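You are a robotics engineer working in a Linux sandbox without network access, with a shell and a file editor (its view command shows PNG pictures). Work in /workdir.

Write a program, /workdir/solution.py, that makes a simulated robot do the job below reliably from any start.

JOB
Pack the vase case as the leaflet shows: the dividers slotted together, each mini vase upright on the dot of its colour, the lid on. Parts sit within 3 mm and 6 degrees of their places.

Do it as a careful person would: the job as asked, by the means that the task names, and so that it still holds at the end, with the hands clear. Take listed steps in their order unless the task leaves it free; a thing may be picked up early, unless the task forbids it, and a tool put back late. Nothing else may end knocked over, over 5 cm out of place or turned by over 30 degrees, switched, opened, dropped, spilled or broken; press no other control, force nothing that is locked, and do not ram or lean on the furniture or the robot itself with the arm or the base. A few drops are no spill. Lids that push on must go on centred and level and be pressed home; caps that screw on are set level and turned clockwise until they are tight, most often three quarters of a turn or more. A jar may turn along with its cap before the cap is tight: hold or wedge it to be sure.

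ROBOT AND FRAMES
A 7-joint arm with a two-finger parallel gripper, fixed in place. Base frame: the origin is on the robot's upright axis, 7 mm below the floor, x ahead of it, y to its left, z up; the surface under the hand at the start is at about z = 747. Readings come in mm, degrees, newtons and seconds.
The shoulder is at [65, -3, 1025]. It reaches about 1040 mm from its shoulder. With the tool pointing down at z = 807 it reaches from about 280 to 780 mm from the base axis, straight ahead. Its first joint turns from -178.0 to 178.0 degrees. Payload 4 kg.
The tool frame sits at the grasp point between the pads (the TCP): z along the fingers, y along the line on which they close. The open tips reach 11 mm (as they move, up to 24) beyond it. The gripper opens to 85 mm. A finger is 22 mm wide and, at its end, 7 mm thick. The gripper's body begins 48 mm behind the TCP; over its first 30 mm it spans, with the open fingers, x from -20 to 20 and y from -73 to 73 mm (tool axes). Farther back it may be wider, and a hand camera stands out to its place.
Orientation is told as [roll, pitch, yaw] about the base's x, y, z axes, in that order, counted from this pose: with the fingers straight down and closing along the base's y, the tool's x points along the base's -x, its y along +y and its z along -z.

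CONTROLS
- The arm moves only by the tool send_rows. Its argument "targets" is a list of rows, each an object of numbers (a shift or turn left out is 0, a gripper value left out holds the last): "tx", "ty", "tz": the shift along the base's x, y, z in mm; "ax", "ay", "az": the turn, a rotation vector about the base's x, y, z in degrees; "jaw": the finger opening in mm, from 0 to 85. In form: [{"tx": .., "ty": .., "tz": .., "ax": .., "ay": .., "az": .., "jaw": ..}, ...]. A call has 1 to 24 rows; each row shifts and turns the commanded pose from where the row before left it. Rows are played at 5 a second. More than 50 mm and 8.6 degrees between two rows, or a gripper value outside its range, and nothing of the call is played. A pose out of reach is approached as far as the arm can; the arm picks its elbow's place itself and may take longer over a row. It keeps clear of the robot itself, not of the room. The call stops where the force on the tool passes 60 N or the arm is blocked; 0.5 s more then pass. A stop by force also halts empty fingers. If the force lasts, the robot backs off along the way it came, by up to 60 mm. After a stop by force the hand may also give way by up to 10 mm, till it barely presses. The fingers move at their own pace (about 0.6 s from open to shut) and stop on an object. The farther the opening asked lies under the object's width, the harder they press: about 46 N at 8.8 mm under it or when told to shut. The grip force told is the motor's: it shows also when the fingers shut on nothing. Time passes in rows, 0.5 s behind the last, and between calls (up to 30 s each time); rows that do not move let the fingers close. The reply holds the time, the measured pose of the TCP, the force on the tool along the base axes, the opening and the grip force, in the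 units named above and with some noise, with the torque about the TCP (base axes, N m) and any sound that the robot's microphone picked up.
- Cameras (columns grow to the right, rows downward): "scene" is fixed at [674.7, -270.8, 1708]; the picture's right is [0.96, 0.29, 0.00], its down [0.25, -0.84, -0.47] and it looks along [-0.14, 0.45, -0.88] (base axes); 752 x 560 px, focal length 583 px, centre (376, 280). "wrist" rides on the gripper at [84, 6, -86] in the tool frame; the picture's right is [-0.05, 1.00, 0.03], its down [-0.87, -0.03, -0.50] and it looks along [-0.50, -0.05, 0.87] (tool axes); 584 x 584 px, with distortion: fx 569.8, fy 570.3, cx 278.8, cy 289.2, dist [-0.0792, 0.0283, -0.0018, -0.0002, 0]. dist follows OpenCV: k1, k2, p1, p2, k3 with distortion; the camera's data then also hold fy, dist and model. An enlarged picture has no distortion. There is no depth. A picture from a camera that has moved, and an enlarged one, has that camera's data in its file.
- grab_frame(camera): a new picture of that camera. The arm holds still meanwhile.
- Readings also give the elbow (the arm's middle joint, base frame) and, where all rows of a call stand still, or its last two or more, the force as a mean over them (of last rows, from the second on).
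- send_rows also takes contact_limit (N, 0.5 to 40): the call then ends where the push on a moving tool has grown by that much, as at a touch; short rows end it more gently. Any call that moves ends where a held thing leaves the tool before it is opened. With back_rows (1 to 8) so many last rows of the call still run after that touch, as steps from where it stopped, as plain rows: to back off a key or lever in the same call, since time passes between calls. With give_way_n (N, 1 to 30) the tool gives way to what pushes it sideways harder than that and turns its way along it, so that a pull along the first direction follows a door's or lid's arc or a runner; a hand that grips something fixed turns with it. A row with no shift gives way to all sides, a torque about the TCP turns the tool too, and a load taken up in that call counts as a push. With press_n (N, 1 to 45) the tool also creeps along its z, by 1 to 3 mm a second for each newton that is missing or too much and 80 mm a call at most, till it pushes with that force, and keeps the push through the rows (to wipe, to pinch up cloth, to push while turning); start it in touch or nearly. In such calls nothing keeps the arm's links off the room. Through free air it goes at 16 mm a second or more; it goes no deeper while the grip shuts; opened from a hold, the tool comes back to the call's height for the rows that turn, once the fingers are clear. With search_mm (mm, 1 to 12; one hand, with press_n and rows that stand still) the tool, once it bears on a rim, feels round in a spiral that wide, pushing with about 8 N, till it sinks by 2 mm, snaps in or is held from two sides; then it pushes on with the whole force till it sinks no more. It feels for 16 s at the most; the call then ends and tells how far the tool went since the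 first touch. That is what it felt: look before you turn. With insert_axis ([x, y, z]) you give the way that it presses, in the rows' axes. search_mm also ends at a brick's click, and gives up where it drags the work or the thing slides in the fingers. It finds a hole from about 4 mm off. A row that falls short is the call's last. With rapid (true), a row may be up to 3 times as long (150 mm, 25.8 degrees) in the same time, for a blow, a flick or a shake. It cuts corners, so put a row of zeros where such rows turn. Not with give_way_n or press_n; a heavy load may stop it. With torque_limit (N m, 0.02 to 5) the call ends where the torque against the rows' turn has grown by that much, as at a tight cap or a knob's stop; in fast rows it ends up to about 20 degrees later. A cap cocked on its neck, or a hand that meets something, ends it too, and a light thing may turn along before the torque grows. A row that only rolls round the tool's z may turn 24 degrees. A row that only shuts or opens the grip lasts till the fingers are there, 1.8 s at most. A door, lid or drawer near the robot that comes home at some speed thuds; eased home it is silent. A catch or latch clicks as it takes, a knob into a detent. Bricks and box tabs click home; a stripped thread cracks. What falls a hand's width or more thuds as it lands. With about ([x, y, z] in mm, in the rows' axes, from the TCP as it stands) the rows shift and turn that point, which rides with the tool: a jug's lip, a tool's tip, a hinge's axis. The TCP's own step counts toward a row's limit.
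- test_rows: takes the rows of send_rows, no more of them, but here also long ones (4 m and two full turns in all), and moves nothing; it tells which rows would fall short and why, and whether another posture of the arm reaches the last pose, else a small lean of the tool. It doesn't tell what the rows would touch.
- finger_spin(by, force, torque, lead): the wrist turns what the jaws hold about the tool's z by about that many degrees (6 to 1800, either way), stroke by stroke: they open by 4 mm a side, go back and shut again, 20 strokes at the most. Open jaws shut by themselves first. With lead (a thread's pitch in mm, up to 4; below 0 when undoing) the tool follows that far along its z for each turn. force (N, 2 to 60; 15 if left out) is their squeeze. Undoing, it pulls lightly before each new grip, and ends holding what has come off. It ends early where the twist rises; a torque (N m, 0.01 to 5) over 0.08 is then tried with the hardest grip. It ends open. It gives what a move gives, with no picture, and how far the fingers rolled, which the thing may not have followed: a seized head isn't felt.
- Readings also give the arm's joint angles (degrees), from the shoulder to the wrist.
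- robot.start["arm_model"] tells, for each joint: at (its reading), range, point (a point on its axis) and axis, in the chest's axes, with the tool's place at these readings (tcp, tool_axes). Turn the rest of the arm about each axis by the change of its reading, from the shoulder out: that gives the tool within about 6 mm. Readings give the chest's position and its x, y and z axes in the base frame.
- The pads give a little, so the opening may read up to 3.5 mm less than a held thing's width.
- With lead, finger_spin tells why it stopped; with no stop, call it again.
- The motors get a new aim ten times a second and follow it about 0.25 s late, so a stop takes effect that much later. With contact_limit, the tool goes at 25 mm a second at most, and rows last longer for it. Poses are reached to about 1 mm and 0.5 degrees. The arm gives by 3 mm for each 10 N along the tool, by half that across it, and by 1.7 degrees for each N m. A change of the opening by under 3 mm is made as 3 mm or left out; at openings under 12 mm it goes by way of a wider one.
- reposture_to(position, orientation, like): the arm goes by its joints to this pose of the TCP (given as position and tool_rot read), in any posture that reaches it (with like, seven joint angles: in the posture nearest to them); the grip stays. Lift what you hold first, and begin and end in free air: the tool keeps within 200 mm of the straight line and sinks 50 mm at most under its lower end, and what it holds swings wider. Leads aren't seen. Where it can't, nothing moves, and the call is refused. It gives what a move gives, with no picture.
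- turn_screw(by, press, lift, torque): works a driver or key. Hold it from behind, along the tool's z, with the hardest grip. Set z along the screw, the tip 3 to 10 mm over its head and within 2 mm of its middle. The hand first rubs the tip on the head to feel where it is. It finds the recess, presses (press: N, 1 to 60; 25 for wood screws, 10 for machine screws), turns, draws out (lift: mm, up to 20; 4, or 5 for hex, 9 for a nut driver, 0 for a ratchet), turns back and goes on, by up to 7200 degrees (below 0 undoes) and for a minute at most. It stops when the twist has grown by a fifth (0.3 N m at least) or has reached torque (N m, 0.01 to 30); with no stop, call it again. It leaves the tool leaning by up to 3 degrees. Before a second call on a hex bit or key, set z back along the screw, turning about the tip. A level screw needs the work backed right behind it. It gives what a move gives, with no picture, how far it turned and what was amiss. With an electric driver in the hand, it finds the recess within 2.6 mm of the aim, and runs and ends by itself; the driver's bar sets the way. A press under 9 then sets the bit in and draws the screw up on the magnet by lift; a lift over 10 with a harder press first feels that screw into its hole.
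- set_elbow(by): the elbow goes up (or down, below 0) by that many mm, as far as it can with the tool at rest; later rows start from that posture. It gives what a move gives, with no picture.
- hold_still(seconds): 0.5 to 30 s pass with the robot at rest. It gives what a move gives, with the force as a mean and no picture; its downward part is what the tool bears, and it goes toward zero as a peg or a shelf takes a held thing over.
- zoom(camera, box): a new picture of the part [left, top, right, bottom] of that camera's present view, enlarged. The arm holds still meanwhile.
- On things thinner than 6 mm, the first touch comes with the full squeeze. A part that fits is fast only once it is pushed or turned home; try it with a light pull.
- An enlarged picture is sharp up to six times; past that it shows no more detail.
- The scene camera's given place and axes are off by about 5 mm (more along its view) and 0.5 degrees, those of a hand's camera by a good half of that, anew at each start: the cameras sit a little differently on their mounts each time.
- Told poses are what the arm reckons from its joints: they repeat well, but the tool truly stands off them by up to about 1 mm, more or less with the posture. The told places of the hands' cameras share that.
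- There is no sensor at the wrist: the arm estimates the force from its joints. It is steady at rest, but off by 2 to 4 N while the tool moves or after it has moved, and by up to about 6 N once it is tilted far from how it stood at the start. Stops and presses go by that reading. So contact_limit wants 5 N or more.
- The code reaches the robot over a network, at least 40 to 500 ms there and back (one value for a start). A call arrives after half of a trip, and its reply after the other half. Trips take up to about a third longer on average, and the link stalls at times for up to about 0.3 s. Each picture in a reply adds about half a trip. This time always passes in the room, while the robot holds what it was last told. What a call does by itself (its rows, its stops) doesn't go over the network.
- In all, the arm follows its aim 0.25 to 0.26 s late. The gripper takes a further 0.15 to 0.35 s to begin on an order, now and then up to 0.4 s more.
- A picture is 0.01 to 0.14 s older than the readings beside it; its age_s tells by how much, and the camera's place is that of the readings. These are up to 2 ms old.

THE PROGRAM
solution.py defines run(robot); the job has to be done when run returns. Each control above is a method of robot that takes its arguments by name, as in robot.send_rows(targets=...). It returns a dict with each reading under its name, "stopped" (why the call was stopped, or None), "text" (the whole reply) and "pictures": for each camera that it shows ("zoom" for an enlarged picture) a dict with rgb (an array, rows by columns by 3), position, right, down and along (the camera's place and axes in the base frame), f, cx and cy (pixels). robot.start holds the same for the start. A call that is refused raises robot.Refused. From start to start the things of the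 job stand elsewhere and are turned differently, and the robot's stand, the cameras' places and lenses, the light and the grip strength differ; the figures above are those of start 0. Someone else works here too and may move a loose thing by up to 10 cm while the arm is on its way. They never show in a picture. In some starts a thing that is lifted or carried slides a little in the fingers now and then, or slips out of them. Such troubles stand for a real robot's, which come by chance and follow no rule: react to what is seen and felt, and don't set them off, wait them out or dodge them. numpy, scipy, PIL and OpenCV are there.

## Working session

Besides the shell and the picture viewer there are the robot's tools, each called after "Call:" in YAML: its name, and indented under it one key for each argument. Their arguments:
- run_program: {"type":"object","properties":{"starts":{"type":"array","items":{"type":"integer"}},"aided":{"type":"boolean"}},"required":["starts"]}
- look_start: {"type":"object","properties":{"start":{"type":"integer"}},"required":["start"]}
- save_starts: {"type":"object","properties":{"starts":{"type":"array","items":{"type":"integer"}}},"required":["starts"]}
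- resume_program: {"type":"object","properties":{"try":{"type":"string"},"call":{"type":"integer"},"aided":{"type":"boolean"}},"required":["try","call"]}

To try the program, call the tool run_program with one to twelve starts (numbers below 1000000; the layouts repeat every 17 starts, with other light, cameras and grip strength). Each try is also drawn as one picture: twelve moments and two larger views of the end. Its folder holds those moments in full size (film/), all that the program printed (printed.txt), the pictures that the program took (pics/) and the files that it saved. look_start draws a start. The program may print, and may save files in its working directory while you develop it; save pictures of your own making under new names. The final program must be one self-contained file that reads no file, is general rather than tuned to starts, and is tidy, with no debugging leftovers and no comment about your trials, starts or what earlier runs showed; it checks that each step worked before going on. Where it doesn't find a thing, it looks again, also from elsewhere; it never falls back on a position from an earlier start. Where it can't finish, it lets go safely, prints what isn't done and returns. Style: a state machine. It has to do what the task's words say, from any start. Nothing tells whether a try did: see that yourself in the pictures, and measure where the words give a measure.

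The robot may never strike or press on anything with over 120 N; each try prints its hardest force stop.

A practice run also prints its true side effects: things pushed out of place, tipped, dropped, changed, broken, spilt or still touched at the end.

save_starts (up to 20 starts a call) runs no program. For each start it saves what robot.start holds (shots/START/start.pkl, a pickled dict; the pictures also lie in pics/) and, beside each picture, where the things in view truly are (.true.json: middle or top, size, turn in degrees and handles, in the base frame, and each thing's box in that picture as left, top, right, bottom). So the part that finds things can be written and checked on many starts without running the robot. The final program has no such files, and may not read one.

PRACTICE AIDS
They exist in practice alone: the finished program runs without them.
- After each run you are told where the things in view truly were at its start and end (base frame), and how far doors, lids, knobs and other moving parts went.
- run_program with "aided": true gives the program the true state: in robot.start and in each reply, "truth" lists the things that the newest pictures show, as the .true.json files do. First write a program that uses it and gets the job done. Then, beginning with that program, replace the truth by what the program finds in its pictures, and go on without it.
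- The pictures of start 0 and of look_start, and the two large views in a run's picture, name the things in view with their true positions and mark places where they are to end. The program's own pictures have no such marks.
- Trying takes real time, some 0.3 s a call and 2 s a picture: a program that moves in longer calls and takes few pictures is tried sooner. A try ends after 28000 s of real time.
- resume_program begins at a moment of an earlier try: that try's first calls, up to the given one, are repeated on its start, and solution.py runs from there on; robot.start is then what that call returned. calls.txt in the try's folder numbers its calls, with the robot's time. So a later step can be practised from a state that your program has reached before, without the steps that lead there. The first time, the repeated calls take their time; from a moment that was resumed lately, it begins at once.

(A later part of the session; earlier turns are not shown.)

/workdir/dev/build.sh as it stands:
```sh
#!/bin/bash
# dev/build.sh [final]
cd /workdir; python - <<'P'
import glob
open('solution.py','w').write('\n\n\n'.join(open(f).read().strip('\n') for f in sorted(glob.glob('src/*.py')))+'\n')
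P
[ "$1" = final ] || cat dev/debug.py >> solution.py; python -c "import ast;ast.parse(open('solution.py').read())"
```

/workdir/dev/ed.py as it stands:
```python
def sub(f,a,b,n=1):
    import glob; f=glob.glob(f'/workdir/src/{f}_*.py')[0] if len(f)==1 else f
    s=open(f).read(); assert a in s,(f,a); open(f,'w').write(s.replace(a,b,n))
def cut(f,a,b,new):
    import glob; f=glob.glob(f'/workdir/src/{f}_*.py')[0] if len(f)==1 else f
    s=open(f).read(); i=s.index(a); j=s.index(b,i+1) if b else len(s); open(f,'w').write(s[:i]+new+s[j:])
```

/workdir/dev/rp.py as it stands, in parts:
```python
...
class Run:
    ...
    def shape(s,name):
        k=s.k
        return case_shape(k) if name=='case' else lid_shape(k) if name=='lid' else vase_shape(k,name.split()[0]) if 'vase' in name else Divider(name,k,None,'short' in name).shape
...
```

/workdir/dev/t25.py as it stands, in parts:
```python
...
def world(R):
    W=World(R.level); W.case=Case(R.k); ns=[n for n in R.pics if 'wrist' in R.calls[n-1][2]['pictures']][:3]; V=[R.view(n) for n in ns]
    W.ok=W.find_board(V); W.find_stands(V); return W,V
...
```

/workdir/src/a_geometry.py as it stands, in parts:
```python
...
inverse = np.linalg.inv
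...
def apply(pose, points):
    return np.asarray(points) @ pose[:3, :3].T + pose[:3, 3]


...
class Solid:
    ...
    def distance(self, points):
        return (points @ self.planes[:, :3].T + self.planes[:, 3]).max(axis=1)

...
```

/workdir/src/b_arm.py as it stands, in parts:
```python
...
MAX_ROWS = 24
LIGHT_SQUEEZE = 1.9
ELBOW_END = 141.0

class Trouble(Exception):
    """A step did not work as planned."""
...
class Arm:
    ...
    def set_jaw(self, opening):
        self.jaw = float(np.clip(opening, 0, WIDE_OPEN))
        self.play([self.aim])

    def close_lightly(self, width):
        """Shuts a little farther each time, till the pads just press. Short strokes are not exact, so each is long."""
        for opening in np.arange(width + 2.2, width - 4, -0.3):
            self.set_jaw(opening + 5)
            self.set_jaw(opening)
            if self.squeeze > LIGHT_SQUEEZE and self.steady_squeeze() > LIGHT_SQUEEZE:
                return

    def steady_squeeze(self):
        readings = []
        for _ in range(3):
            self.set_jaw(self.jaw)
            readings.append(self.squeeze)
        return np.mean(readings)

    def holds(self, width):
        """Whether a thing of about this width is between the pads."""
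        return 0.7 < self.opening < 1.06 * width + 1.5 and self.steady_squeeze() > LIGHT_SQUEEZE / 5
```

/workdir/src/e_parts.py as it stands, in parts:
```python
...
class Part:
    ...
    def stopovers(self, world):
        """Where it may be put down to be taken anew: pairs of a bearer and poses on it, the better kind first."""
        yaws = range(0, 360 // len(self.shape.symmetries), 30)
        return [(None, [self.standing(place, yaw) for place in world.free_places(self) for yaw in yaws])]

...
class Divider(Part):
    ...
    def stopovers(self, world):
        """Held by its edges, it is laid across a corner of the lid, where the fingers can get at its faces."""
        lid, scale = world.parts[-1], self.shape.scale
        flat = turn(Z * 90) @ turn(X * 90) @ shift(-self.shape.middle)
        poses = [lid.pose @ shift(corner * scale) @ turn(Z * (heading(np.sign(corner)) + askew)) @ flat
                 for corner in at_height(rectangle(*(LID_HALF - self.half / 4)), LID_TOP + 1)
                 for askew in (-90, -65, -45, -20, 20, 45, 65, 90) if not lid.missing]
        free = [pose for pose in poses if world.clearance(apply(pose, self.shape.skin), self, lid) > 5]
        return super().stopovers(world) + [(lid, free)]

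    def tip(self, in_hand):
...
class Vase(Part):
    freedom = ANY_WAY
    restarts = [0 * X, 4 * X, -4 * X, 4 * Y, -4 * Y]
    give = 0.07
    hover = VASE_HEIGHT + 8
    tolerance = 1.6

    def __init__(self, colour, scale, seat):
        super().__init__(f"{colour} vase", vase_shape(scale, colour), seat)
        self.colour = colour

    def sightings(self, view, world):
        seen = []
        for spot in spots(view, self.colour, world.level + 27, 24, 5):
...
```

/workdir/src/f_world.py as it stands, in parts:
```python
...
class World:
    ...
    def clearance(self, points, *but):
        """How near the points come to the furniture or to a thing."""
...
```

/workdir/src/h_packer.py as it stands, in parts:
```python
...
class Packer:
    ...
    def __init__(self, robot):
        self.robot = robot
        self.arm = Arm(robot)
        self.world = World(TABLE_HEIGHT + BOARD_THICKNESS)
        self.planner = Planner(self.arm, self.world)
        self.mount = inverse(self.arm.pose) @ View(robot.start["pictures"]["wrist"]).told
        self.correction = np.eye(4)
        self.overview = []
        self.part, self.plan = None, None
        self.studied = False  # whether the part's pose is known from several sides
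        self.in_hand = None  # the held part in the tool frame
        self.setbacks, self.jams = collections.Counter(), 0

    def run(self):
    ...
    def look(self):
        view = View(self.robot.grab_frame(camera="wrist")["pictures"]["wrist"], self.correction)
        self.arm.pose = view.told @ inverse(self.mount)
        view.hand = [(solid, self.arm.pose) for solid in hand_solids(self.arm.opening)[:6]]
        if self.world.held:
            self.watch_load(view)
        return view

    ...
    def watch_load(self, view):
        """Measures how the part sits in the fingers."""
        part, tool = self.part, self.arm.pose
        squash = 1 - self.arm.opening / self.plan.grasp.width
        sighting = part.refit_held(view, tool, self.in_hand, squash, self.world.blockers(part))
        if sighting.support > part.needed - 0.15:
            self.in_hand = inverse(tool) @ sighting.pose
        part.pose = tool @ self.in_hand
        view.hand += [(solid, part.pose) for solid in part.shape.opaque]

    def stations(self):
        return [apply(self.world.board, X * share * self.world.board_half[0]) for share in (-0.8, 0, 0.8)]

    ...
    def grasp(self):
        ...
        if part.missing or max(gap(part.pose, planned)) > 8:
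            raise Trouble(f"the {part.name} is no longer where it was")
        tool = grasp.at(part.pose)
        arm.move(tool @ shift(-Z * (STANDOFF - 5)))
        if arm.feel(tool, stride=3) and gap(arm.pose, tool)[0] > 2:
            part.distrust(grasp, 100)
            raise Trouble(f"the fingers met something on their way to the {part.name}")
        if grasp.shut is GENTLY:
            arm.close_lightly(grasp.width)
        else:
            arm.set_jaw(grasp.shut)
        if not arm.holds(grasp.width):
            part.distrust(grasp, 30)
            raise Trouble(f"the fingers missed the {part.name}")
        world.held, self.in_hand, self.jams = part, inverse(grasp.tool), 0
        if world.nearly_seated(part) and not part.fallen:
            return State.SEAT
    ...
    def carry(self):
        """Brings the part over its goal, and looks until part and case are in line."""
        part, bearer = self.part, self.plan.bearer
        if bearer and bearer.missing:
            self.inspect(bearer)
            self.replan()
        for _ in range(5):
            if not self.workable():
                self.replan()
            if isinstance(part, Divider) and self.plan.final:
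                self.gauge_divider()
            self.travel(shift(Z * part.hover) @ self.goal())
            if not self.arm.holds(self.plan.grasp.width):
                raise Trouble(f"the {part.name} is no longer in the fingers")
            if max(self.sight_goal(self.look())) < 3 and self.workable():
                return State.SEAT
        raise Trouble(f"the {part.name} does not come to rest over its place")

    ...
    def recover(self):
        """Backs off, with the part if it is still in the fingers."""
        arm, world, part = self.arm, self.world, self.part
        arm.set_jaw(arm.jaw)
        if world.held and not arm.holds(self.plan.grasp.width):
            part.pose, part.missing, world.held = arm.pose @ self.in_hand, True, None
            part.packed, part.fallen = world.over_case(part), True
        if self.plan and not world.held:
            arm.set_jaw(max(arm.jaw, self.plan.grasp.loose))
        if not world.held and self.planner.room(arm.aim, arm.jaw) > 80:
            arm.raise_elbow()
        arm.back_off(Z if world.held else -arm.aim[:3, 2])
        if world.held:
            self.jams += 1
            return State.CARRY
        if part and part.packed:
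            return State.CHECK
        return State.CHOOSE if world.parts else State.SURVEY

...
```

View /workdir/v/a.jpg

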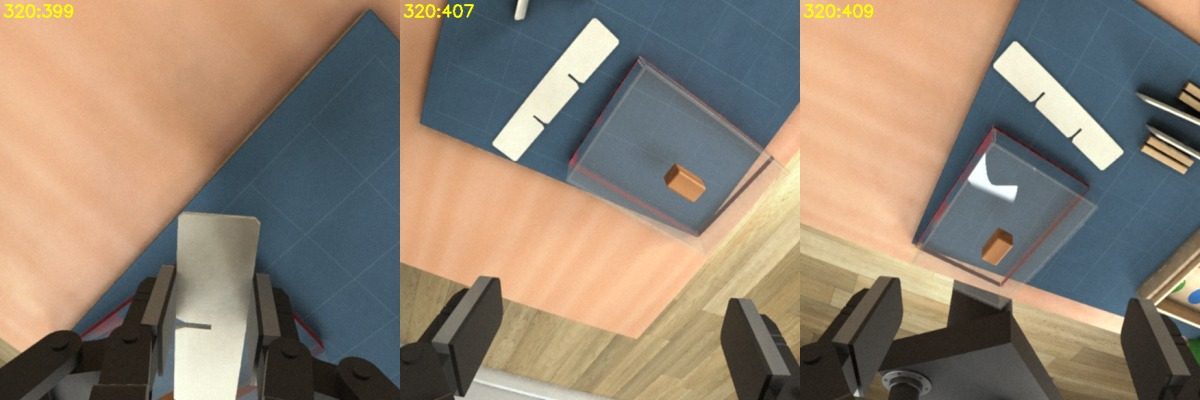

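```bash
cd /workdir; cat src/f_world.py src/g_plan.py
```

```text
# ------------------------------------------------------------------- world

MAP_STEP = 5.0
ARM_RANGE = 1100.0
SEAT_DISTANCE, SEAT_ANGLE = 2.7, 5.4  # what the job allows, less the error of measuring


def blueness(view, points):
    """How much bluer than red the view shows the points; NaN for those outside it."""
    pixels = view.project(points)[0]
    red, green, blue = sample(view.rgb, pixels).transpose(2, 0, 1)
    return np.where(view.frames(pixels), np.log((blue + 0.04) / (red + 0.04)), np.nan)


class World:
    """What is known about the board and the things on it."""

    def __init__(self, level):
        self.level = level  # height of the board's top
        self.board, self.board_half = shift(Z * level), BOARD_SIZE / 2
        self.fixed, self.stands = [], []  # solids in the board's frame
        self.case = Case(1.0)
        self.parts = []
        self.held = None
        axis = np.arange(-ARM_RANGE, ARM_RANGE, MAP_STEP)
        self.grid = np.stack(np.meshgrid(axis, axis, level), axis=-1)[:, :, 0]
        self.bare = np.zeros(self.grid.shape[:2], bool)

    def find_board(self, views):
        """The board is the blue patch of its size; its y axis points away from the robot."""
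        self.grid[..., 2] = self.level
        blue = np.fmax.reduce([blueness(view, self.grid) for view in views])
        in_range = norm(self.grid[..., :2], axis=-1) < ARM_RANGE
        options = []
        for threshold in np.arange(-0.2, 0.9, 0.05):
            patches, count = ndimage.label(ndimage.binary_opening((blue > threshold) & in_range, iterations=2))
            if count:
                patch = patches == np.bincount(patches.ravel())[1:].argmax() + 1
                middle, size, yaw = cv2.minAreaRect(self.grid[patch][:, :2].astype(np.float32))
                misfit = abs(np.sort(size)[::-1] - BOARD_SIZE * self.case.shape.scale).sum()
                pose = shift([*middle, self.level]) @ turn(Z * (yaw + 90 * (size[0] < size[1])))
                options.append((misfit, misfit - 0.02 * patch.sum(), pose, patch))
        options = [option for option in options if option[0] < 120]
        if not options:
            return False
        _, _, pose, self.bare = min(options, key=lambda option: option[1])
        self.board_half = BOARD_SIZE * self.case.shape.scale / 2
        self.board = self.squared_up(pose @ turn(Z * 180 * (pose[:3, 1] @ place_of(pose) < 0)))
        self.fixed = self.furniture()
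        return True

    def squared_up(self, board):
        """The board's pose, fitted to the straight stretches of its patch's rim."""
        rim = self.grid[ndimage.binary_dilation(self.bare) ^ ndimage.binary_erosion(self.bare)]

        def moved(x):
            return board @ shift(x * [1, 1, 0]) @ turn(x * Z)

        def misses(x):
            return (abs(apply(inverse(moved(x)), rim)[:, :2]) - self.board_half).max(axis=1)

        return moved(least_squares(misses, np.zeros(3), loss="cauchy", f_scale=MAP_STEP).x)

    def find_stands(self, views):
        """The stands are the narrow strips of wood on the board. Of one that seems too narrow, either side may be hidden."""
        grid = np.stack(np.meshgrid(*(np.arange(8 - half, half - 8, 1.5) for half in self.board_half), STAND_HEIGHT), axis=-1)[:, :, 0]
        blue = np.array([blueness(view, apply(self.board, grid)) for view in views])
        blue -= np.nanmedian(blue)
        wood = ndimage.binary_opening((blue < -0.62).sum(axis=0) > (blue > -0.3).sum(axis=0))
        patches, count = ndimage.label(ndimage.binary_closing(wood, iterations=2))
        strips = [cv2.minAreaRect(grid[patches == number + 1][:, :2].astype(np.float32)) for number in range(count)]
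        self.stands = [prism(cv2.boxPoints((middle, [max(side, 2 * STAND_WIDTH - side) for side in size], yaw)), 0, STAND_HEIGHT)
                       for middle, size, yaw in strips if 5 < min(size) < 24 < max(size)]

    def unpack_kit(self, view, pose, scale):
        """Lists the parts in the leaflet's order, with their seats in the case."""
        self.level = self.board[2, 3] = pose[2, 3]
        self.case = Case(scale)
        self.case.pose, self.case.missing = pose, False
        table = self.case.colour_table(view, pose, self)
        self.case.colours = [VASE_ORDER[column] for column in linear_sum_assignment(-table)[1]]
        floor = shift(Z * FLOOR * scale)
        self.parts = [Divider("long divider", scale, floor, crosswise=False)]
        self.parts += [Divider(f"{which} short divider", scale, floor @ shift(X * x * scale) @ turn(Z * 90), crosswise=True)
                       for which, x in (("first", -CELL / 2), ("second", CELL / 2))]
        self.parts += [Vase(colour, scale, shift(CELLS[self.case.colours.index(colour)] * scale)) for colour in VASE_ORDER]
        self.parts += [Lid(scale, shift(Z * LEDGE * scale))]

    def on_table(self, points):
        return (abs(apply(inverse(self.board), points)[..., :2]) < self.board_half + [220, 100]).all(axis=-1)

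    def below(self, points):
        """The points, set down on the board."""
        return points * [1, 1, 0] + Z * self.level

    def beyond(self, point):
        """How far a point is beyond the board's edge."""
        return (abs(apply(inverse(self.board), point)[:2]) - self.board_half).max()

    def off_brink(self, frame):
        """How far a frame on the board is from standing just short of its front or a side, with its x pointing over the edge."""
        local = inverse(self.board) @ frame
        x, y, _ = place_of(local)
        if self.beyond(place_of(frame)) > -5:
            return math.inf
        askew = np.degrees(np.arccos(np.minimum(abs(local[:2, 0]), 1)))
        return (abs(self.board_half - [abs(x), -y] - 11) + 0.5 * askew).min()

    def in_case(self, point):
        if not self.parts:
            return False
        return (abs(apply(inverse(self.case.pose), point)[:2]) < INSIDE * self.case.shape.scale).all()

    def over_case(self, part):
        """Whether a part was last in the case or over it."""
        return part.pose is not None and self.in_case(part.shape.centre(part.pose))

    def grounds(self, part, point):
        """The heights at which a part may stand at this point, the likelier first."""
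        if part is not self.case and self.in_case(point):
            return [self.case.pose[2, 3] + FLOOR * self.case.shape.scale]
        beyond = self.beyond(point)
        return [z for z, there in ((self.level, beyond < 10), (self.level - BOARD_THICKNESS, beyond > -10)) if there]

    def mark_height(self, colour):
        """The height at which a cell shows its colour: that of its dot, or of its vase."""
        packed = any(part.packed and part.name.startswith(colour) for part in self.parts)
        return self.level + FLOOR + 42 * packed

    def seat_of(self, part):
        """The part's pose in the case, the way round that is nearest to its own."""
        return part.shape.twin_near(self.case.pose @ part.seat, part.pose)

    def off_seat(self, part):
        """How far a part is beside its seat, above it, and askew."""
        seat = self.seat_of(part)
        offset = place_of(part.pose) - place_of(seat)
        return norm(offset[:2]), offset[2], gap(seat, part.pose)[1]

    def seated(self, part, share=1.0):
        """Whether a part is within that share of what its seat allows."""
        aside, above, askew = self.off_seat(part)
        return max(math.hypot(aside, above) / SEAT_DISTANCE, askew / SEAT_ANGLE) < share

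    def nearly_seated(self, part):
        """Whether a part can be set right without being taken out."""
        return not part.missing and (np.array(self.off_seat(part)) < [4, part.hover - 6, 18]).all()

    def loose(self):
        return [part for part in self.parts if not part.packed]

    def things(self, *but):
        return [part for part in [self.case, *self.parts] if not part.missing and part not in (*but, self.held)]

    def blockers(self, part):
        return [(solid, other.pose) for other in self.things(part) for solid in other.shape.opaque]

    def put(self, part, pose):
        """Notes where a part is; what is packed goes with the case."""
        if part is self.case:
            for other in self.parts:
                if other.packed:
                    other.pose = pose @ inverse(part.pose) @ other.pose
        part.pose, part.missing = pose, False

    def settled(self, view, part, sighting):
        """A part that seems to stand upright on the ground is fitted as doing so."""
        for level in self.grounds(part, place_of(sighting.pose)):
            if lean_of(sighting.pose) < 5 and abs(sighting.pose[2, 3] - level) < 4.5:
                foot = view.on_level(view.project(place_of(sighting.pose))[0], level)
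                guess = part.standing(foot, heading(sighting.pose[:3, 0]))
                upright = fit([view], part.shape, guess, FLAT_ON_BOARD, 3, self.blockers(part))
                if upright.support > sighting.support - 0.08:
                    return upright
        return sighting

    def taken(self, part, pose):
        """Whether another thing is known to be where this sighting puts the part."""
        inner = apply(pose, part.shape.middle + 0.8 * (part.shape.corners - part.shape.middle))
        for other in self.things(part):
            local = apply(inverse(other.pose), inner)
            if np.mean(np.min([solid.distance(local) for solid in other.shape.solids], axis=0) < 1.5) > 0.5:
                return True
        return False

    def pinned(self, part, pose):
        """Whether a part in this pose reaches under a loose vase, which would be lifted along."""
        lifted = apply(pose, part.shape.skin) + Z * 11
        return any(solid.distance(apply(inverse(other.pose), lifted)).min() < 1 for other in self.things(part)
                   if isinstance(other, Vase) and not other.packed for solid in other.shape.solids)

    def spot(self, view, part):
        """Searches a whole view for a part. Returns the first sighting that stands a closer look, or None."""
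        pose, missing = part.pose, part.missing
        for sighting in part.sightings(view, self):
            if self.parts and sighting.support > part.needed - 0.25:
                self.put(part, sighting.pose)
                sighting = part.refit(view, self)
                self.put(part, pose)
                part.missing = missing
            if sighting.support > part.needed and sighting.shown > 0.45 and not self.taken(part, sighting.pose):
                return sighting
        return None

    def discover(self, views, part):
        """Believes the view that shows the part most clearly. Returns whether any does."""
        sightings = [sighting for view in views if (sighting := self.spot(view, part))]
        if sightings:
            self.put(part, best_of(sightings).pose)
        return bool(sightings)

    def discover_in_space(self, views, part, near):
        """Searches views of one place from several sides for a part in any attitude. Returns whether it is there."""
        known = self.blockers(part) + [(stand, self.board) for stand in self.stands]
        views = [view.without(known) for view in views]
        sightings = part.sightings_in_space(views, self, near)
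        if part.pose is not None:
            sightings.append(fit(views, part.any_light, part.pose, ANYHOW, 4, self.blockers(part)))
        for sighting in sorted(sightings, key=lambda sighting: -sighting.merit - 25 * sighting.pose[2, 2]):
            needed = part.needed_in_space - 0.03 * sighting.pose[2, 2]  # upright is likelier than upside down
            if sighting.support > needed and sighting.shown > 0.3 and not self.taken(part, sighting.pose):
                part.shape = part.any_light
                self.put(part, self.grounded(part, sighting.pose))
                return True
        return False

    def grounded(self, part, pose):
        """The pose, set flat on the ground if it nearly is."""
        centre = part.shape.centre(pose)
        for (up, doubt), level in itertools.product(part.ups, self.grounds(part, centre)):
            tilt = swing(pose[:3, :3] @ up, Z)
            resting = part.shape.resting(turn(tilt) @ attitude_of(pose), centre * [1, 1, 0] + Z * level)
            if norm(tilt) < doubt and norm(part.shape.centre(resting) - centre) < 2.5:
                return resting
        return pose

    def follow(self, view, part, least_shown=0.4):
        """Finds a part about where it was. Returns whether it is there."""
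        if part.pose is None:
            return False
        sighting = part.refit(view, self)
        unmoved = not part.missing and max(gap(sighting.pose, part.pose)) < 2
        there = sighting.support > part.needed + (-0.05 if unmoved else 0.1) and sighting.shown > least_shown
        if there:
            self.put(part, sighting.pose)
        return there

    def locate(self, views, part, least_shown=0.4):
        """Finds a part, where it was or elsewhere. Returns whether it is there."""
        return any(self.follow(view, part, least_shown) for view in views) or self.discover(views, part)

    def confirm(self, view, part):
        """As locate, but a view in which the part's place is hidden does not speak against it."""
        return part.refit(view, self).shown < part.glimpse or self.locate([view], part, 0.8 * part.glimpse)

    def measure_seated(self, view, part):
        """Finds a part in or near its seat. Returns whether the view shows it there."""
        seat, blockers = self.seat_of(part), self.blockers(part)
        seated = best_of(fit([view], part.seated_shape, seat, part.seat_play, span, blockers, axes=seat) for span in (3, 8))
        if seated.support < part.needed - 0.1:
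            return False
        free = fit([view], part.seated_shape, seated.pose, part.seat_play + [0, 0, 4, 0, 1, 0], 3, blockers, axes=seat)
        self.put(part, free.pose if free.pose[2, 3] > seat[2, 3] + SEAT_DISTANCE else seated.pose)
        return True

    def review(self, view, but=None):
        """Notices loose things that are no longer where they were."""
        for part in self.things(but):
            if not part.packed and view.shows(apply(part.pose, part.shape.corners)).mean() > 0.8:
                sighting = part.refit(view, self)
                if sighting.shown > 0.7 and sighting.support < part.needed - 0.2:
                    part.missing = not self.discover([view], part)

    def furniture(self):
        """Board, table, and the slope that the leaflet may fill behind the board."""
        x, y = self.board_half
        slope = [(side * 900, y + back, z) for side in (-1, 1) for back, z in ((5, -9), (200, 265), (400, 265), (400, -9))]
        return [Solid(box((-x, x), (-y, y), (-100, 0))), Solid(slope),
                Solid(box((-x - 400, x + 400), (-y - 90, y + 600), (-100, -BOARD_THICKNESS)))]

    def clearance(self, points, *but):
        """How near the points come to the furniture or to a thing."""
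        local = apply(inverse(self.board), points)
        nearest = min((solid.distance(local).min() for solid in self.fixed + self.stands), default=local[:, 2].min())
        for part in self.things(*but):
            berth = 1 if part.packed else part.berth
            near = points[norm(points - part.shape.centre(part.pose), axis=1) < part.shape.radius + berth * max(nearest, 0)]
            if len(near):
                local = apply(inverse(part.pose), near)
                nearest = min(nearest, *(solid.distance(local).min() / berth for solid in part.shape.solids))
        return nearest

    def free_places(self, part, count=3):
        """Roomy places on the bare board, at an easy reach, where a part can be put down."""
        room = ndimage.distance_transform_edt(ndimage.binary_closing(self.bare)) * MAP_STEP
        points, room = self.grid[room > 35], room[room > 35] + 25
        for other in self.things(part):
            local = apply(inverse(other.pose), points + Z * 3)
            room = np.min([room, *(solid.distance(local) for solid in other.shape.solids)], axis=0)
        worth = np.minimum(room, 110) - 0.5 * np.maximum(abs(norm(points[:, :2], axis=1) - 590) - 70, 0)
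        places = []
        for point in points[room > part.shape.radius][np.argsort(-worth[room > part.shape.radius])]:
            if len(places) < count and all(norm(point - place) > 70 for place in places):
                places.append(self.below(point))
        return places


def calibrate(shots, case):
    """Solves for the wrist camera's offset on its mount, the case's pose and the kit's scale.

    `shots` are (view, sighting) pairs of the empty case from several sides.
    Also returns the worst view's error in mm.
    """
    lines = []
    for view, sighting in shots:
        on_dots = sighting.match.hits(sighting.pose) & (sighting.match.owners == 0)
        twin = inverse(case.shape.twin_near(sighting.pose, case.pose)) @ sighting.pose
        lines.append((view.told, apply(twin, sighting.match.points[on_dots]) / case.shape.scale,
                      sighting.match.planes[on_dots] @ view.pose[:3, :3]))

    def unpack(x):
        return displacement(x[:6]), case.pose @ displacement(x[6:12]), 1 + x[12] / 100

    def misses(x):
        correction, pose, scale = unpack(x)
        return [(apply(inverse(told @ correction) @ pose, points * scale) * planes).sum(axis=1)
                for told, points, planes in lines]

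    doubt = np.array([8, 8, 8, 1, 1, 1, 100, 100, 100, 0.3, 0.3, 100, 10])
    x = least_squares(lambda x: np.concatenate([*misses(x), x / doubt]), np.zeros(13), loss="soft_l1", f_scale=0.5).x
    return *unpack(x), max(math.sqrt(np.mean(miss ** 2)) for miss in misses(x))


# ---------------------------------------------------------------- planning

STANDOFF = 50.0  # length of the straight approach to a part
TRAVEL_HEIGHT = 78.0  # of the lowest point of hand and load, over the board
EDGE_MARGIN = 80.0  # how far behind the board's front a load is raised to that height
GOOD_ENOUGH = 10.0  # a strain so low that it is not worth looking for less


@functools.lru_cache(maxsize=None)
def hand_points(opening):
    spacings = [3, 6, 10] * 2 + [16] * 5
    return np.vstack([solid.skin(spacing) for solid, spacing in zip(hand_solids(opening), spacings)])


def ranked(options):
    """The possible ones of some (cost, thing) pairs, the cheapest first."""
    return sorted((option for option in options if option[0] < math.inf), key=lambda option: option[0])


def cheapest(options, surcharge):
    """The (cost, thing) pair, of ranked ones, that is about the cheapest with its surcharge."""
    best = math.inf, None
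    for cost, thing in options:
        if cost + GOOD_ENOUGH < best[0]:
            best = min(best, (cost + surcharge(thing), thing), key=lambda option: option[0])
    return best


class Plan:
    """How a part is taken and where it is to go: into the case, or onto the lid or the board to be taken anew."""

    def __init__(self, grasp, goal, bearer):
        self.grasp, self.bearer = grasp, bearer
        self.final = isinstance(bearer, Case)
        self.place = inverse(bearer.pose) @ goal if bearer else goal

    @property
    def goal(self):
        return self.bearer.pose @ self.place if self.bearer else self.place


class Planner:
    """Chooses grasps, viewpoints and routes that the arm reaches without touching anything."""

    def __init__(self, arm, world):
        self.arm, self.world = arm, world

    def room(self, pose, opening, *but):
        return self.world.clearance(apply(pose, hand_points(round(opening))), *but)

    def strain(self, pose, opening, part, least_room=0.8):
        """What it costs to work on a part at a tool pose; infinite where the arm cannot."""
        lean = angle_between(pose[:3, 2], -Z)
        way = [pose @ shift(-Z * share * STANDOFF) for share in (0, 0.3, 1)]
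        if lean > 80 or not all(map(self.arm.reaches, way)):
            return math.inf
        room = math.inf
        for step in way:
            room = min(room, self.room(step, opening, part))
            if room < least_room:
                return math.inf
        *_, roll, wrist, twist = abs(self.arm.posture(pose))
        awkward = 0.05 * twist + max(twist - 120, 0) + 3 * max(roll - 95, 0) + 5 * max(24 - wrist, 0)
        stretched = not self.arm.reaches(shift(Z * 50) @ way[-1])
        return 60 / np.clip(room, 0.5, 8) + awkward + 0.02 * lean ** 2 + 25 * stretched

    def taking(self, part, grasp, pose):
        return self.strain(grasp.at(pose), grasp.opened, part)

    def leaving(self, part, grasp, pose):
        return self.strain(pose @ grasp.tool, grasp.loose, part)

    def choose(self, part):
        """The best way to take a part to its seat or, failing that, nearer to it; None if there is no room."""
        if isinstance(part, Divider) and self.world.pinned(part, part.pose):
            return None
        holds = ranked((grasp.cost + self.taking(part, grasp, part.pose), grasp) for grasp in part.grasps)
        if holds and self.world.nearly_seated(part):
            return Plan(holds[0][1], self.world.seat_of(part), self.world.case)
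        hides_damage = isinstance(part, Lid) and part.fallen  # it is put aside, so that the vases can be checked
        return self.deliver(part, holds, direct=part is self.world.loose()[0] and not hides_damage)

    def deliver(self, part, holds, direct):
        """The best plan for any of these (cost, grasp) pairs. Stopovers are priced back from the seat."""
        bearer, places = self.world.case, [(0, self.world.seat_of(part))] if direct else []
        for earlier, stopovers in [*part.stopovers(self.world), (None, [])]:
            goals = [(cost, pose @ twin) for cost, pose in places for twin in part.shape.symmetries]
            _, pair = cheapest(ranked((a + b, (grasp, goal)) for a, grasp in holds for b, goal in goals),
                               lambda pair: self.leaving(part, *pair))
            if pair:
                return Plan(*pair, bearer)
            bearer, places = earlier, self.priced(part, stopovers, goals) if holds and stopovers else []
        return None

    def priced(self, part, stopovers, goals):
        """The stopovers, ranked by the cost of going on to one of the goals, and by their nearness to the edge."""
        def onward(grasp):
            return cheapest(goals, lambda goal: self.leaving(part, grasp, goal))[0] if goals else 0

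        def price(pose):
            risk = 2 * max(self.world.beyond(place_of(pose)) + 40, 0)
            return risk + cheapest(grasps, lambda grasp: self.taking(part, grasp, pose))[0]

        grasps = ranked((grasp.cost + onward(grasp), grasp) for grasp in part.grasps)
        return ranked((price(pose), pose) for pose in stopovers)

    def stroke(self, part, frame, outline, tool, step):
        """Pushes a flat divider in thought. For each step: where its frame gets to, its room there, and the tool's way."""
        least_room = min(self.world.clearance(apply(frame, outline), part) - 0.1, 0)
        way = [frame @ inverse(step) @ tool, frame @ tool]
        if self.world.beyond(place_of(way[0])) > 0 or self.strain(shift(Z * 4) @ way[0], 0, part) == math.inf:
            return
        while len(way) < 20 and gap(way[1], way[-1])[1] < 35:
            frame = frame @ step
            way, room = way + [frame @ tool], self.world.clearance(apply(frame, outline), part)
            if (self.world.off_brink(frame) == math.inf or not self.arm.reaches(shift(Z * STANDOFF) @ way[-1])
                    or room < least_room or self.room(shift(Z * 4) @ way[-1], 0, part) < 2.5):
                return
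            yield frame, room, way

    def shove(self, part):
        """The tool's way for the first of a few pushes that bring an end of a fallen divider out over the board's edge."""
        flat = part.shape.resting(turn(X * 90), 0 * X)
        skin = apply(flat, part.shape.skin)
        outline = np.vstack([skin * [0.95, 0.8, 0] + Z * 4, skin * [1.03, 1.1, 0] + Z * 14])  # it may only graze stands
        frame = shift(self.world.below(part.shape.centre(part.pose))) @ turn(Z * heading(part.pose[:3, 0]))
        queue, visited, order = [(0, 0, 0, frame, None)], set(), itertools.count(1)
        while queue and len(visited) < 400:
            _, _, spent, frame, first = heapq.heappop(queue)
            cell = tuple(np.r_[frame[:2, 3], heading(frame[:3, 0]) % 180] // 14)
            if first and self.world.off_brink(frame) < 12 and not self.world.pinned(part, frame @ flat):
                if any(self.taking(part, grasp, frame @ flat) < math.inf for grasp in part.grasps):
                    return first
            if cell not in visited:
                visited.add(cell)
                for push in part.pushes:
                    for moved, room, way in self.stroke(part, frame, outline, *push):
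                        cost = spent + 25 + len(way) + 3 * max(10 - room, 0)
                        heapq.heappush(queue, (cost + 1.5 * self.world.off_brink(moved), next(order), cost, moved, first or way))
        raise Trouble(f"the {part.name} cannot be pushed to an edge")

    def viewpoint(self, mount, target, distance, side, slant):
        """The tool pose nearest to one that shows the target from that side and slant."""
        bearing = heading(target - self.arm.shoulder)
        changes = itertools.product((0, 60, 120), range(-160, 181, 20), range(-70, 31, 10))
        for farther, around, over in sorted(changes, key=lambda c: 0.4 * c[0] + 0.3 * abs(c[1]) + abs(c[2])):
            pose = (shift(target) @ turn(Z * (bearing + side + around)) @ turn(Y * (slant + over)) @ turn(Z * 90)
                    @ DOWN @ shift(-Z * (distance + farther)) @ turn(X * -7) @ inverse(mount))
            if self.arm.reaches(pose) and self.room(pose, WIDE_OPEN) > 30:
                return pose
        raise Trouble("there is no viewpoint in reach")

    def lift_off(self, points):
        """Corners of a way that lifts a load and, while it is still low, takes it away from the table's edge."""
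        board, lifted = self.world.board, shift(Z * 24) @ self.arm.aim
        too_near = EDGE_MARGIN - self.world.board_half[1] - (inverse(board) @ lifted)[1, 3]
        inward = (shift(board[:3, 1] * way) @ lifted for way in np.arange(10, too_near, 10))
        free = itertools.takewhile(lambda pose: self.arm.reaches(shift(Z * TRAVEL_HEIGHT) @ pose)
                                   and self.world.clearance(apply(pose, points)) > 10, inward)
        return [lifted, lifted, *list(free)[-1:]]

    def route(self, goal, points):
        """Corners of a way up, across and down that keeps the points of hand and load clear."""
        start = self.arm.aim
        for height in self.world.level + TRAVEL_HEIGHT + np.arange(0, 250, 25):
            up, over = (self.arm.drawn_in(shift(Z * max(height - apply(pose, points)[:, 2].min(), 0)) @ pose)
                        for pose in (start, goal))
            if all(self.world.clearance(apply(pose, points)) > 12 and self.arm.posture(pose)[3] < ELBOW_END
                   for pose in self.arm.line(up, over, 30)):
                return [up, up, over, over, goal]
        raise Trouble("there is no free way")
```

```bash
cd /workdir; sed -n '/^class Shape/,/^def /p' src/c_shapes.py; sed -n '1,/^class Divider/p' src/e_parts.py
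```

```text
class Shape:
    """A part's solids, and sample points on the edges by which it is seen."""

    def __init__(self, scale, solids, groups, folds, clear=()):
        self.scale = scale
        self.opaque = [Solid(solid.corners * scale) for solid in solids]
        self.solids = self.opaque + [Solid(solid.corners * scale) for solid in clear]
        self.corners = np.vstack([solid.corners for solid in self.solids])
        self.skin = np.vstack([solid.skin(12) for solid in self.solids])
        self.middle = (self.corners.min(axis=0) + self.corners.max(axis=0)) / 2
        self.radius = norm(self.corners - self.middle, axis=1).max()
        self.symmetries = [turn(Z * 360 * k / folds) for k in range(folds)]
        self.groups = groups
        samples, owners = [], []
        for number, group in enumerate(groups):
            for a, b, first, second in group.segments:
                count = max(1, round(norm(b - a) / group.spacing))
                for i in range(count):
                    samples.append([(a + (b - a) * (i + 0.5) / count) * scale, unit(b - a), first, second])
                    owners.append(number)
        self.points, self.tangents, self.first, self.second = np.array(samples).transpose(1, 0, 2)
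        self.outward = unit(self.first + self.second)
        self.owners = np.array(owners)
        self.lone = np.array([not groups[number].against_itself for number in owners])

    def outline(self, eye):
        """The numbers of the samples that show from a point in the shape's frame."""
        sight = eye - self.points
        shown = np.flatnonzero((self.first * sight).sum(axis=1) * (self.second * sight).sum(axis=1) < 0)
        for solid in self.opaque:
            beside = self.points[shown] + 0.4 * self.outward[shown]
            ends = np.where(self.lone[shown, None], 2 * beside - eye, beside)
            shown = shown[~solid.hides(eye, ends)]
        return shown

    def squashed(self, axis, share):
        """The shape as it looks when it is pressed thinner along an axis."""
        press = np.eye(3) - share * np.outer(axis, axis)
        other = copy.copy(self)
        other.points, other.opaque = self.points @ press, [Solid(solid.corners @ press) for solid in self.opaque]
        return other

    def centre(self, pose):
        return apply(pose, self.middle)

    def resting(self, attitude, point):
        """The pose in which the shape has this attitude and rests centred on the point."""
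        pose = shift(point - self.centre(attitude)) @ attitude
        return shift(Z * (point[2] - apply(pose, self.corners)[:, 2].min())) @ pose

    def twin_near(self, pose, other):
        """Of the poses that look alike, the one nearest to another."""
        return min((pose @ symmetry for symmetry in self.symmetries), key=lambda twin: gap(twin, other)[1])


def mouth_edges(pose=np.eye(4)):
# ------------------------------------------------------------------- parts

GENTLY = None  # for what a firm grip would crush: the fingers shut only till they press


@dataclass
class Grasp:
    tool: np.ndarray  # the tool in the frame of the held part
    width: float  # of the part between the pads
    opened: float  # the jaw on the way to the part
    shut: float  # the jaw that holds the part, or GENTLY
    cost: float
    bank: float = 0.0  # how far the closing fingers tip the part about its x

    @property
    def loose(self):
        return self.width + 6

    def at(self, pose):
        """The tool pose for taking a part that has this pose."""
        hinge = Z * (5 if abs(self.bank) < 10 else 0)
        return pose @ shift(hinge) @ turn(X * self.bank) @ shift(-hinge) @ self.tool


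def pinch(point, roll, pitch, depth, width):
    """The tool pose whose fingertips reach `depth` past a point of a part."""
    return shift(point) @ turn(Z * roll) @ turn(Y * pitch) @ DOWN @ shift(Z * (depth - fingertip(width)))


class Part:
    """A thing of the job. Its frame is at the middle of its foot, z up."""
    needed, needed_in_space = 0.7, 0.62  # support at which a sighting counts, in one view and in several
    glimpse = 0.25  # share of its outline that tells whether it is still in its place
    good_sides, best_slant = (), 18
    freedom = FLAT_ON_BOARD
    restarts = box((0, -5, 5), (0, -5, 5), (0,))
    play = np.array([4, 1, 4, 3, 12, 12.0])  # how it can shift in the fingers, along the tool's axes
    slides = box((0, -4, 4, -8, 8), (0,), (0, 5))
    ups = ((Z, 5),)  # its directions that may point up at rest, and within how many degrees they seem to
    give = 0.0  # share of its width by which the grip may squash it
    berth = 1.0  # how many times the usual room it is given while it stands loose
    seat_play = FLAT_ON_BOARD  # how it can shift in its seat
    hover = 0.0  # height over its seat from which it is aimed
    entered = 3.5  # height over its seat below which it is past all edges
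    slack = (1, 1, 1)  # how far to rub it along x and y and about z
    tolerance = 2.2  # how far beside its seat it may be let go
    press = 0.0  # force with which it is pushed home

    def __init__(self, name, shape, seat=None):
        self.name, self.shape, self.seat = name, shape, seat
        self.any_light = self.seated_shape = shape
        self.pose = None  # where it was seen last
        self.missing = True
        self.packed = False
        self.fallen = False  # whether it has slipped from the fingers since it was last lifted

    def standing(self, point, yaw):
        return self.shape.resting(turn(Z * yaw), point)

    def best_side(self, bearing):
        """The side from which it shows best, counted from the far side."""
        return min((wrap(heading(self.pose[:3, 0]) + side - bearing) for side in self.good_sides), key=abs, default=0)

    def refit(self, view, world):
        """Fits the part near its pose, from several starts so as not to settle on a neighbouring edge."""
        blockers = world.blockers(self)
        return world.settled(view, self, best_of(fit([view], self.shape, self.pose @ shift(step), self.freedom, 3.5, blockers)
                                                 for step in self.restarts))

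    def tumbled(self, views, world, mark, points, attitudes):
        """Sightings of the part in any of these attitudes, with its mark at one of the first free points."""
        free = [point for point in points if world.clearance(point[None], self) > 3]
        guesses = [shift(point) @ attitude @ shift(-mark) for point in free[:2] for attitude in attitudes]
        return recognise(views, self.shape, guesses, ANYHOW, 11, world.blockers(self), tries=12)

    def refit_held(self, view, tool, in_hand, squash, blockers):
        """Fits the part in the fingers, where it may have slid; the least slide that explains the view is believed."""
        shape = self.shape.squashed(in_hand[1, :3], np.clip(squash, 0, self.give))
        sightings = [fit([view], shape, tool @ shift(slide) @ in_hand, self.play, 2.4, blockers, tool) for slide in self.slides]
        return sightings[np.argmin([sighting.error for sighting in sightings] + 0.01 * norm(self.slides, axis=1))]

    def stopovers(self, world):
        """Where it may be put down to be taken anew: pairs of a bearer and poses on it, the better kind first."""
        yaws = range(0, 360 // len(self.shape.symmetries), 30)
        return [(None, [self.standing(place, yaw) for place in world.free_places(self) for yaw in yaws])]

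    def distrust(self, grasp, penalty):
        """Raises the cost of all grasps that put the fingers where this one does."""
        for other in self.grasps:
            if gap(other.tool, grasp.tool)[0] < 1 and abs(other.tool[:3, 1] @ grasp.tool[:3, 1]) > 0.99:
                other.cost += penalty

    def rubbing(self):
        """Small shifts and turns that cover all ways in which it may be off its seat."""
        time = np.linspace(0, 2 * math.pi, 48)
        steps = np.zeros((len(time), 6))
        steps[:, [0, 1, 5]] = np.sin(time[:, None] * [2, 5, 3]) * self.slack
        return steps


class Case(Part):
    needed = 0.55

    def __init__(self, scale):
        super().__init__("case", case_shape(scale))
        self.colours = None  # of the dots, in the order of CELLS

    def sightings(self, view, world):
        """Any two neighbouring dots, or packed vases, suggest where the case is."""
        scale = self.shape.scale
        marks = np.vstack([spots(view, colour, world.mark_height(colour), 16, 3) for colour in VASE_ORDER])
        marks = world.below(marks[world.on_table(marks)])
        cells = CELLS * [scale, scale, 0]
        options = []
        for (a, b), (c, d) in itertools.product(itertools.combinations(marks, 2), itertools.combinations(cells, 2)):
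            if norm(c - d) < 1.1 * CELL * scale and abs(norm(a - b) - norm(c - d)) < 8:
                guess = shift((a + b) / 2) @ turn(Z * (heading(b - a) - heading(d - c))) @ shift(-(c + d) / 2)
                apart = norm(apply(guess, cells)[:, None] - marks, axis=2).min(axis=1)
                options.append((np.minimum(apart, 15).sum(), guess))
        guesses = [self.by_colours(view, guess, world)
                   for misfit, guess in sorted(options, key=lambda option: option[0])[:16] if misfit < 58]
        return recognise([view], self.shape, guesses, ABOUT_LEVEL, 9)

    def by_colours(self, view, pose, world):
        """The pose, turned the way round in which the colours match."""
        if self.colours is None:
            return pose
        columns = [VASE_ORDER.index(colour) for colour in self.colours]
        return max((pose @ twin for twin in self.shape.symmetries),
                   key=lambda twin: self.colour_table(view, twin, world)[range(len(CELLS)), columns].sum())

    def fill(self, vases):
        self.shape = self.seated_shape = case_shape(self.shape.scale, [inverse(self.pose) @ vase.pose for vase in vases])

    def colour_table(self, view, pose, world):
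        """How much each cell (rows) shows each colour (columns)."""
        ring = at_height(rectangle(6, 6), 0)
        table = np.zeros((len(CELLS), len(VASE_ORDER)))
        for column, colour in enumerate(VASE_ORDER):
            middles = apply(pose, CELLS * self.shape.scale) * [1, 1, 0] + Z * world.mark_height(colour)
            table[:, column] = sample(view.paint(colour), view.project(middles[:, None] + ring)[0]).mean(axis=1)
        return table ** 2


class Divider(Part):
```

```bash
cd /workdir/dev; cp -r ../src /tmp/src_bak7; python - <<'P'
from ed import sub
sub('e','''        free = [pose for pose in poses if world.clearance(apply(pose, self.shape.skin), self, lid) > 5]
        return super().stopovers(world) + [(lid, free)]
''','''
        def room(points):
            handle, = lid.shape.opaque
            return min(world.clearance(points, self, lid), handle.distance(apply(inverse(lid.pose), points)).min())

        return super().stopovers(world) + [(lid, [pose for pose in poses if room(apply(pose, self.shape.skin)) > 5])]
''')
sub('b','LIGHT_SQUEEZE = 1.9\n','IDLE_SQUEEZE = 0.4  # what empty fingers may read\n')
sub('b','def close_lightly(self, width):','def close_lightly(self, width, force):')
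sub('b','if self.squeeze > LIGHT_SQUEEZE and self.steady_squeeze() > LIGHT_SQUEEZE:','if self.squeeze > force / 2 and self.steady_squeeze() > force:')
sub('b','for _ in range(3):\n            self.set_jaw(self.jaw)','for _ in range(4):\n            self.set_jaw(self.jaw)')
sub('b','> LIGHT_SQUEEZE / 5','> IDLE_SQUEEZE')
sub('e','''    give = 0.0  # share of its width by which the grip may squash it
''','''    give = 0.0  # share of its width by which the grip may squash it
    squeeze = 1.9  # force with which it is held gently
''')
sub('e','''    give = 0.07
''','''    give = 0.07
    squeeze = 1.15
''')
sub('h','arm.close_lightly(grasp.width)','arm.close_lightly(grasp.width, part.squeeze)')
sub('h','''        self.in_hand = None  # the held part in the tool frame
''','''        self.in_hand = None  # the held part in the tool frame
        self.load_seen = False  # whether the last picture showed it there
''')
sub('h','''        if sighting.support > part.needed - 0.15:
            self.in_hand''','''        self.load_seen = sighting.support > part.needed - 0.15
        if self.load_seen:
            self.in_hand''')
sub('h','''    def stations(self):
''','''    def holding(self):
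        """Whether the part is felt between the pads. A vase is held so lightly that seeing it there counts too."""
        felt = self.arm.holds(self.plan.grasp.width)
        if felt or not isinstance(self.part, Vase):
            return felt
        self.look()
        return self.load_seen

    def stations(self):
''')
sub('h','if not self.arm.holds(self.plan.grasp.width):\n                raise Trouble(f"the {part.name} is no longer in','if not self.holding():\n                raise Trouble(f"the {part.name} is no longer in')
sub('h','if world.held and not arm.holds(self.plan.grasp.width):','if world.held and not self.holding():')
P
cd ..; dev/build.sh
```

```text
(no output)
```

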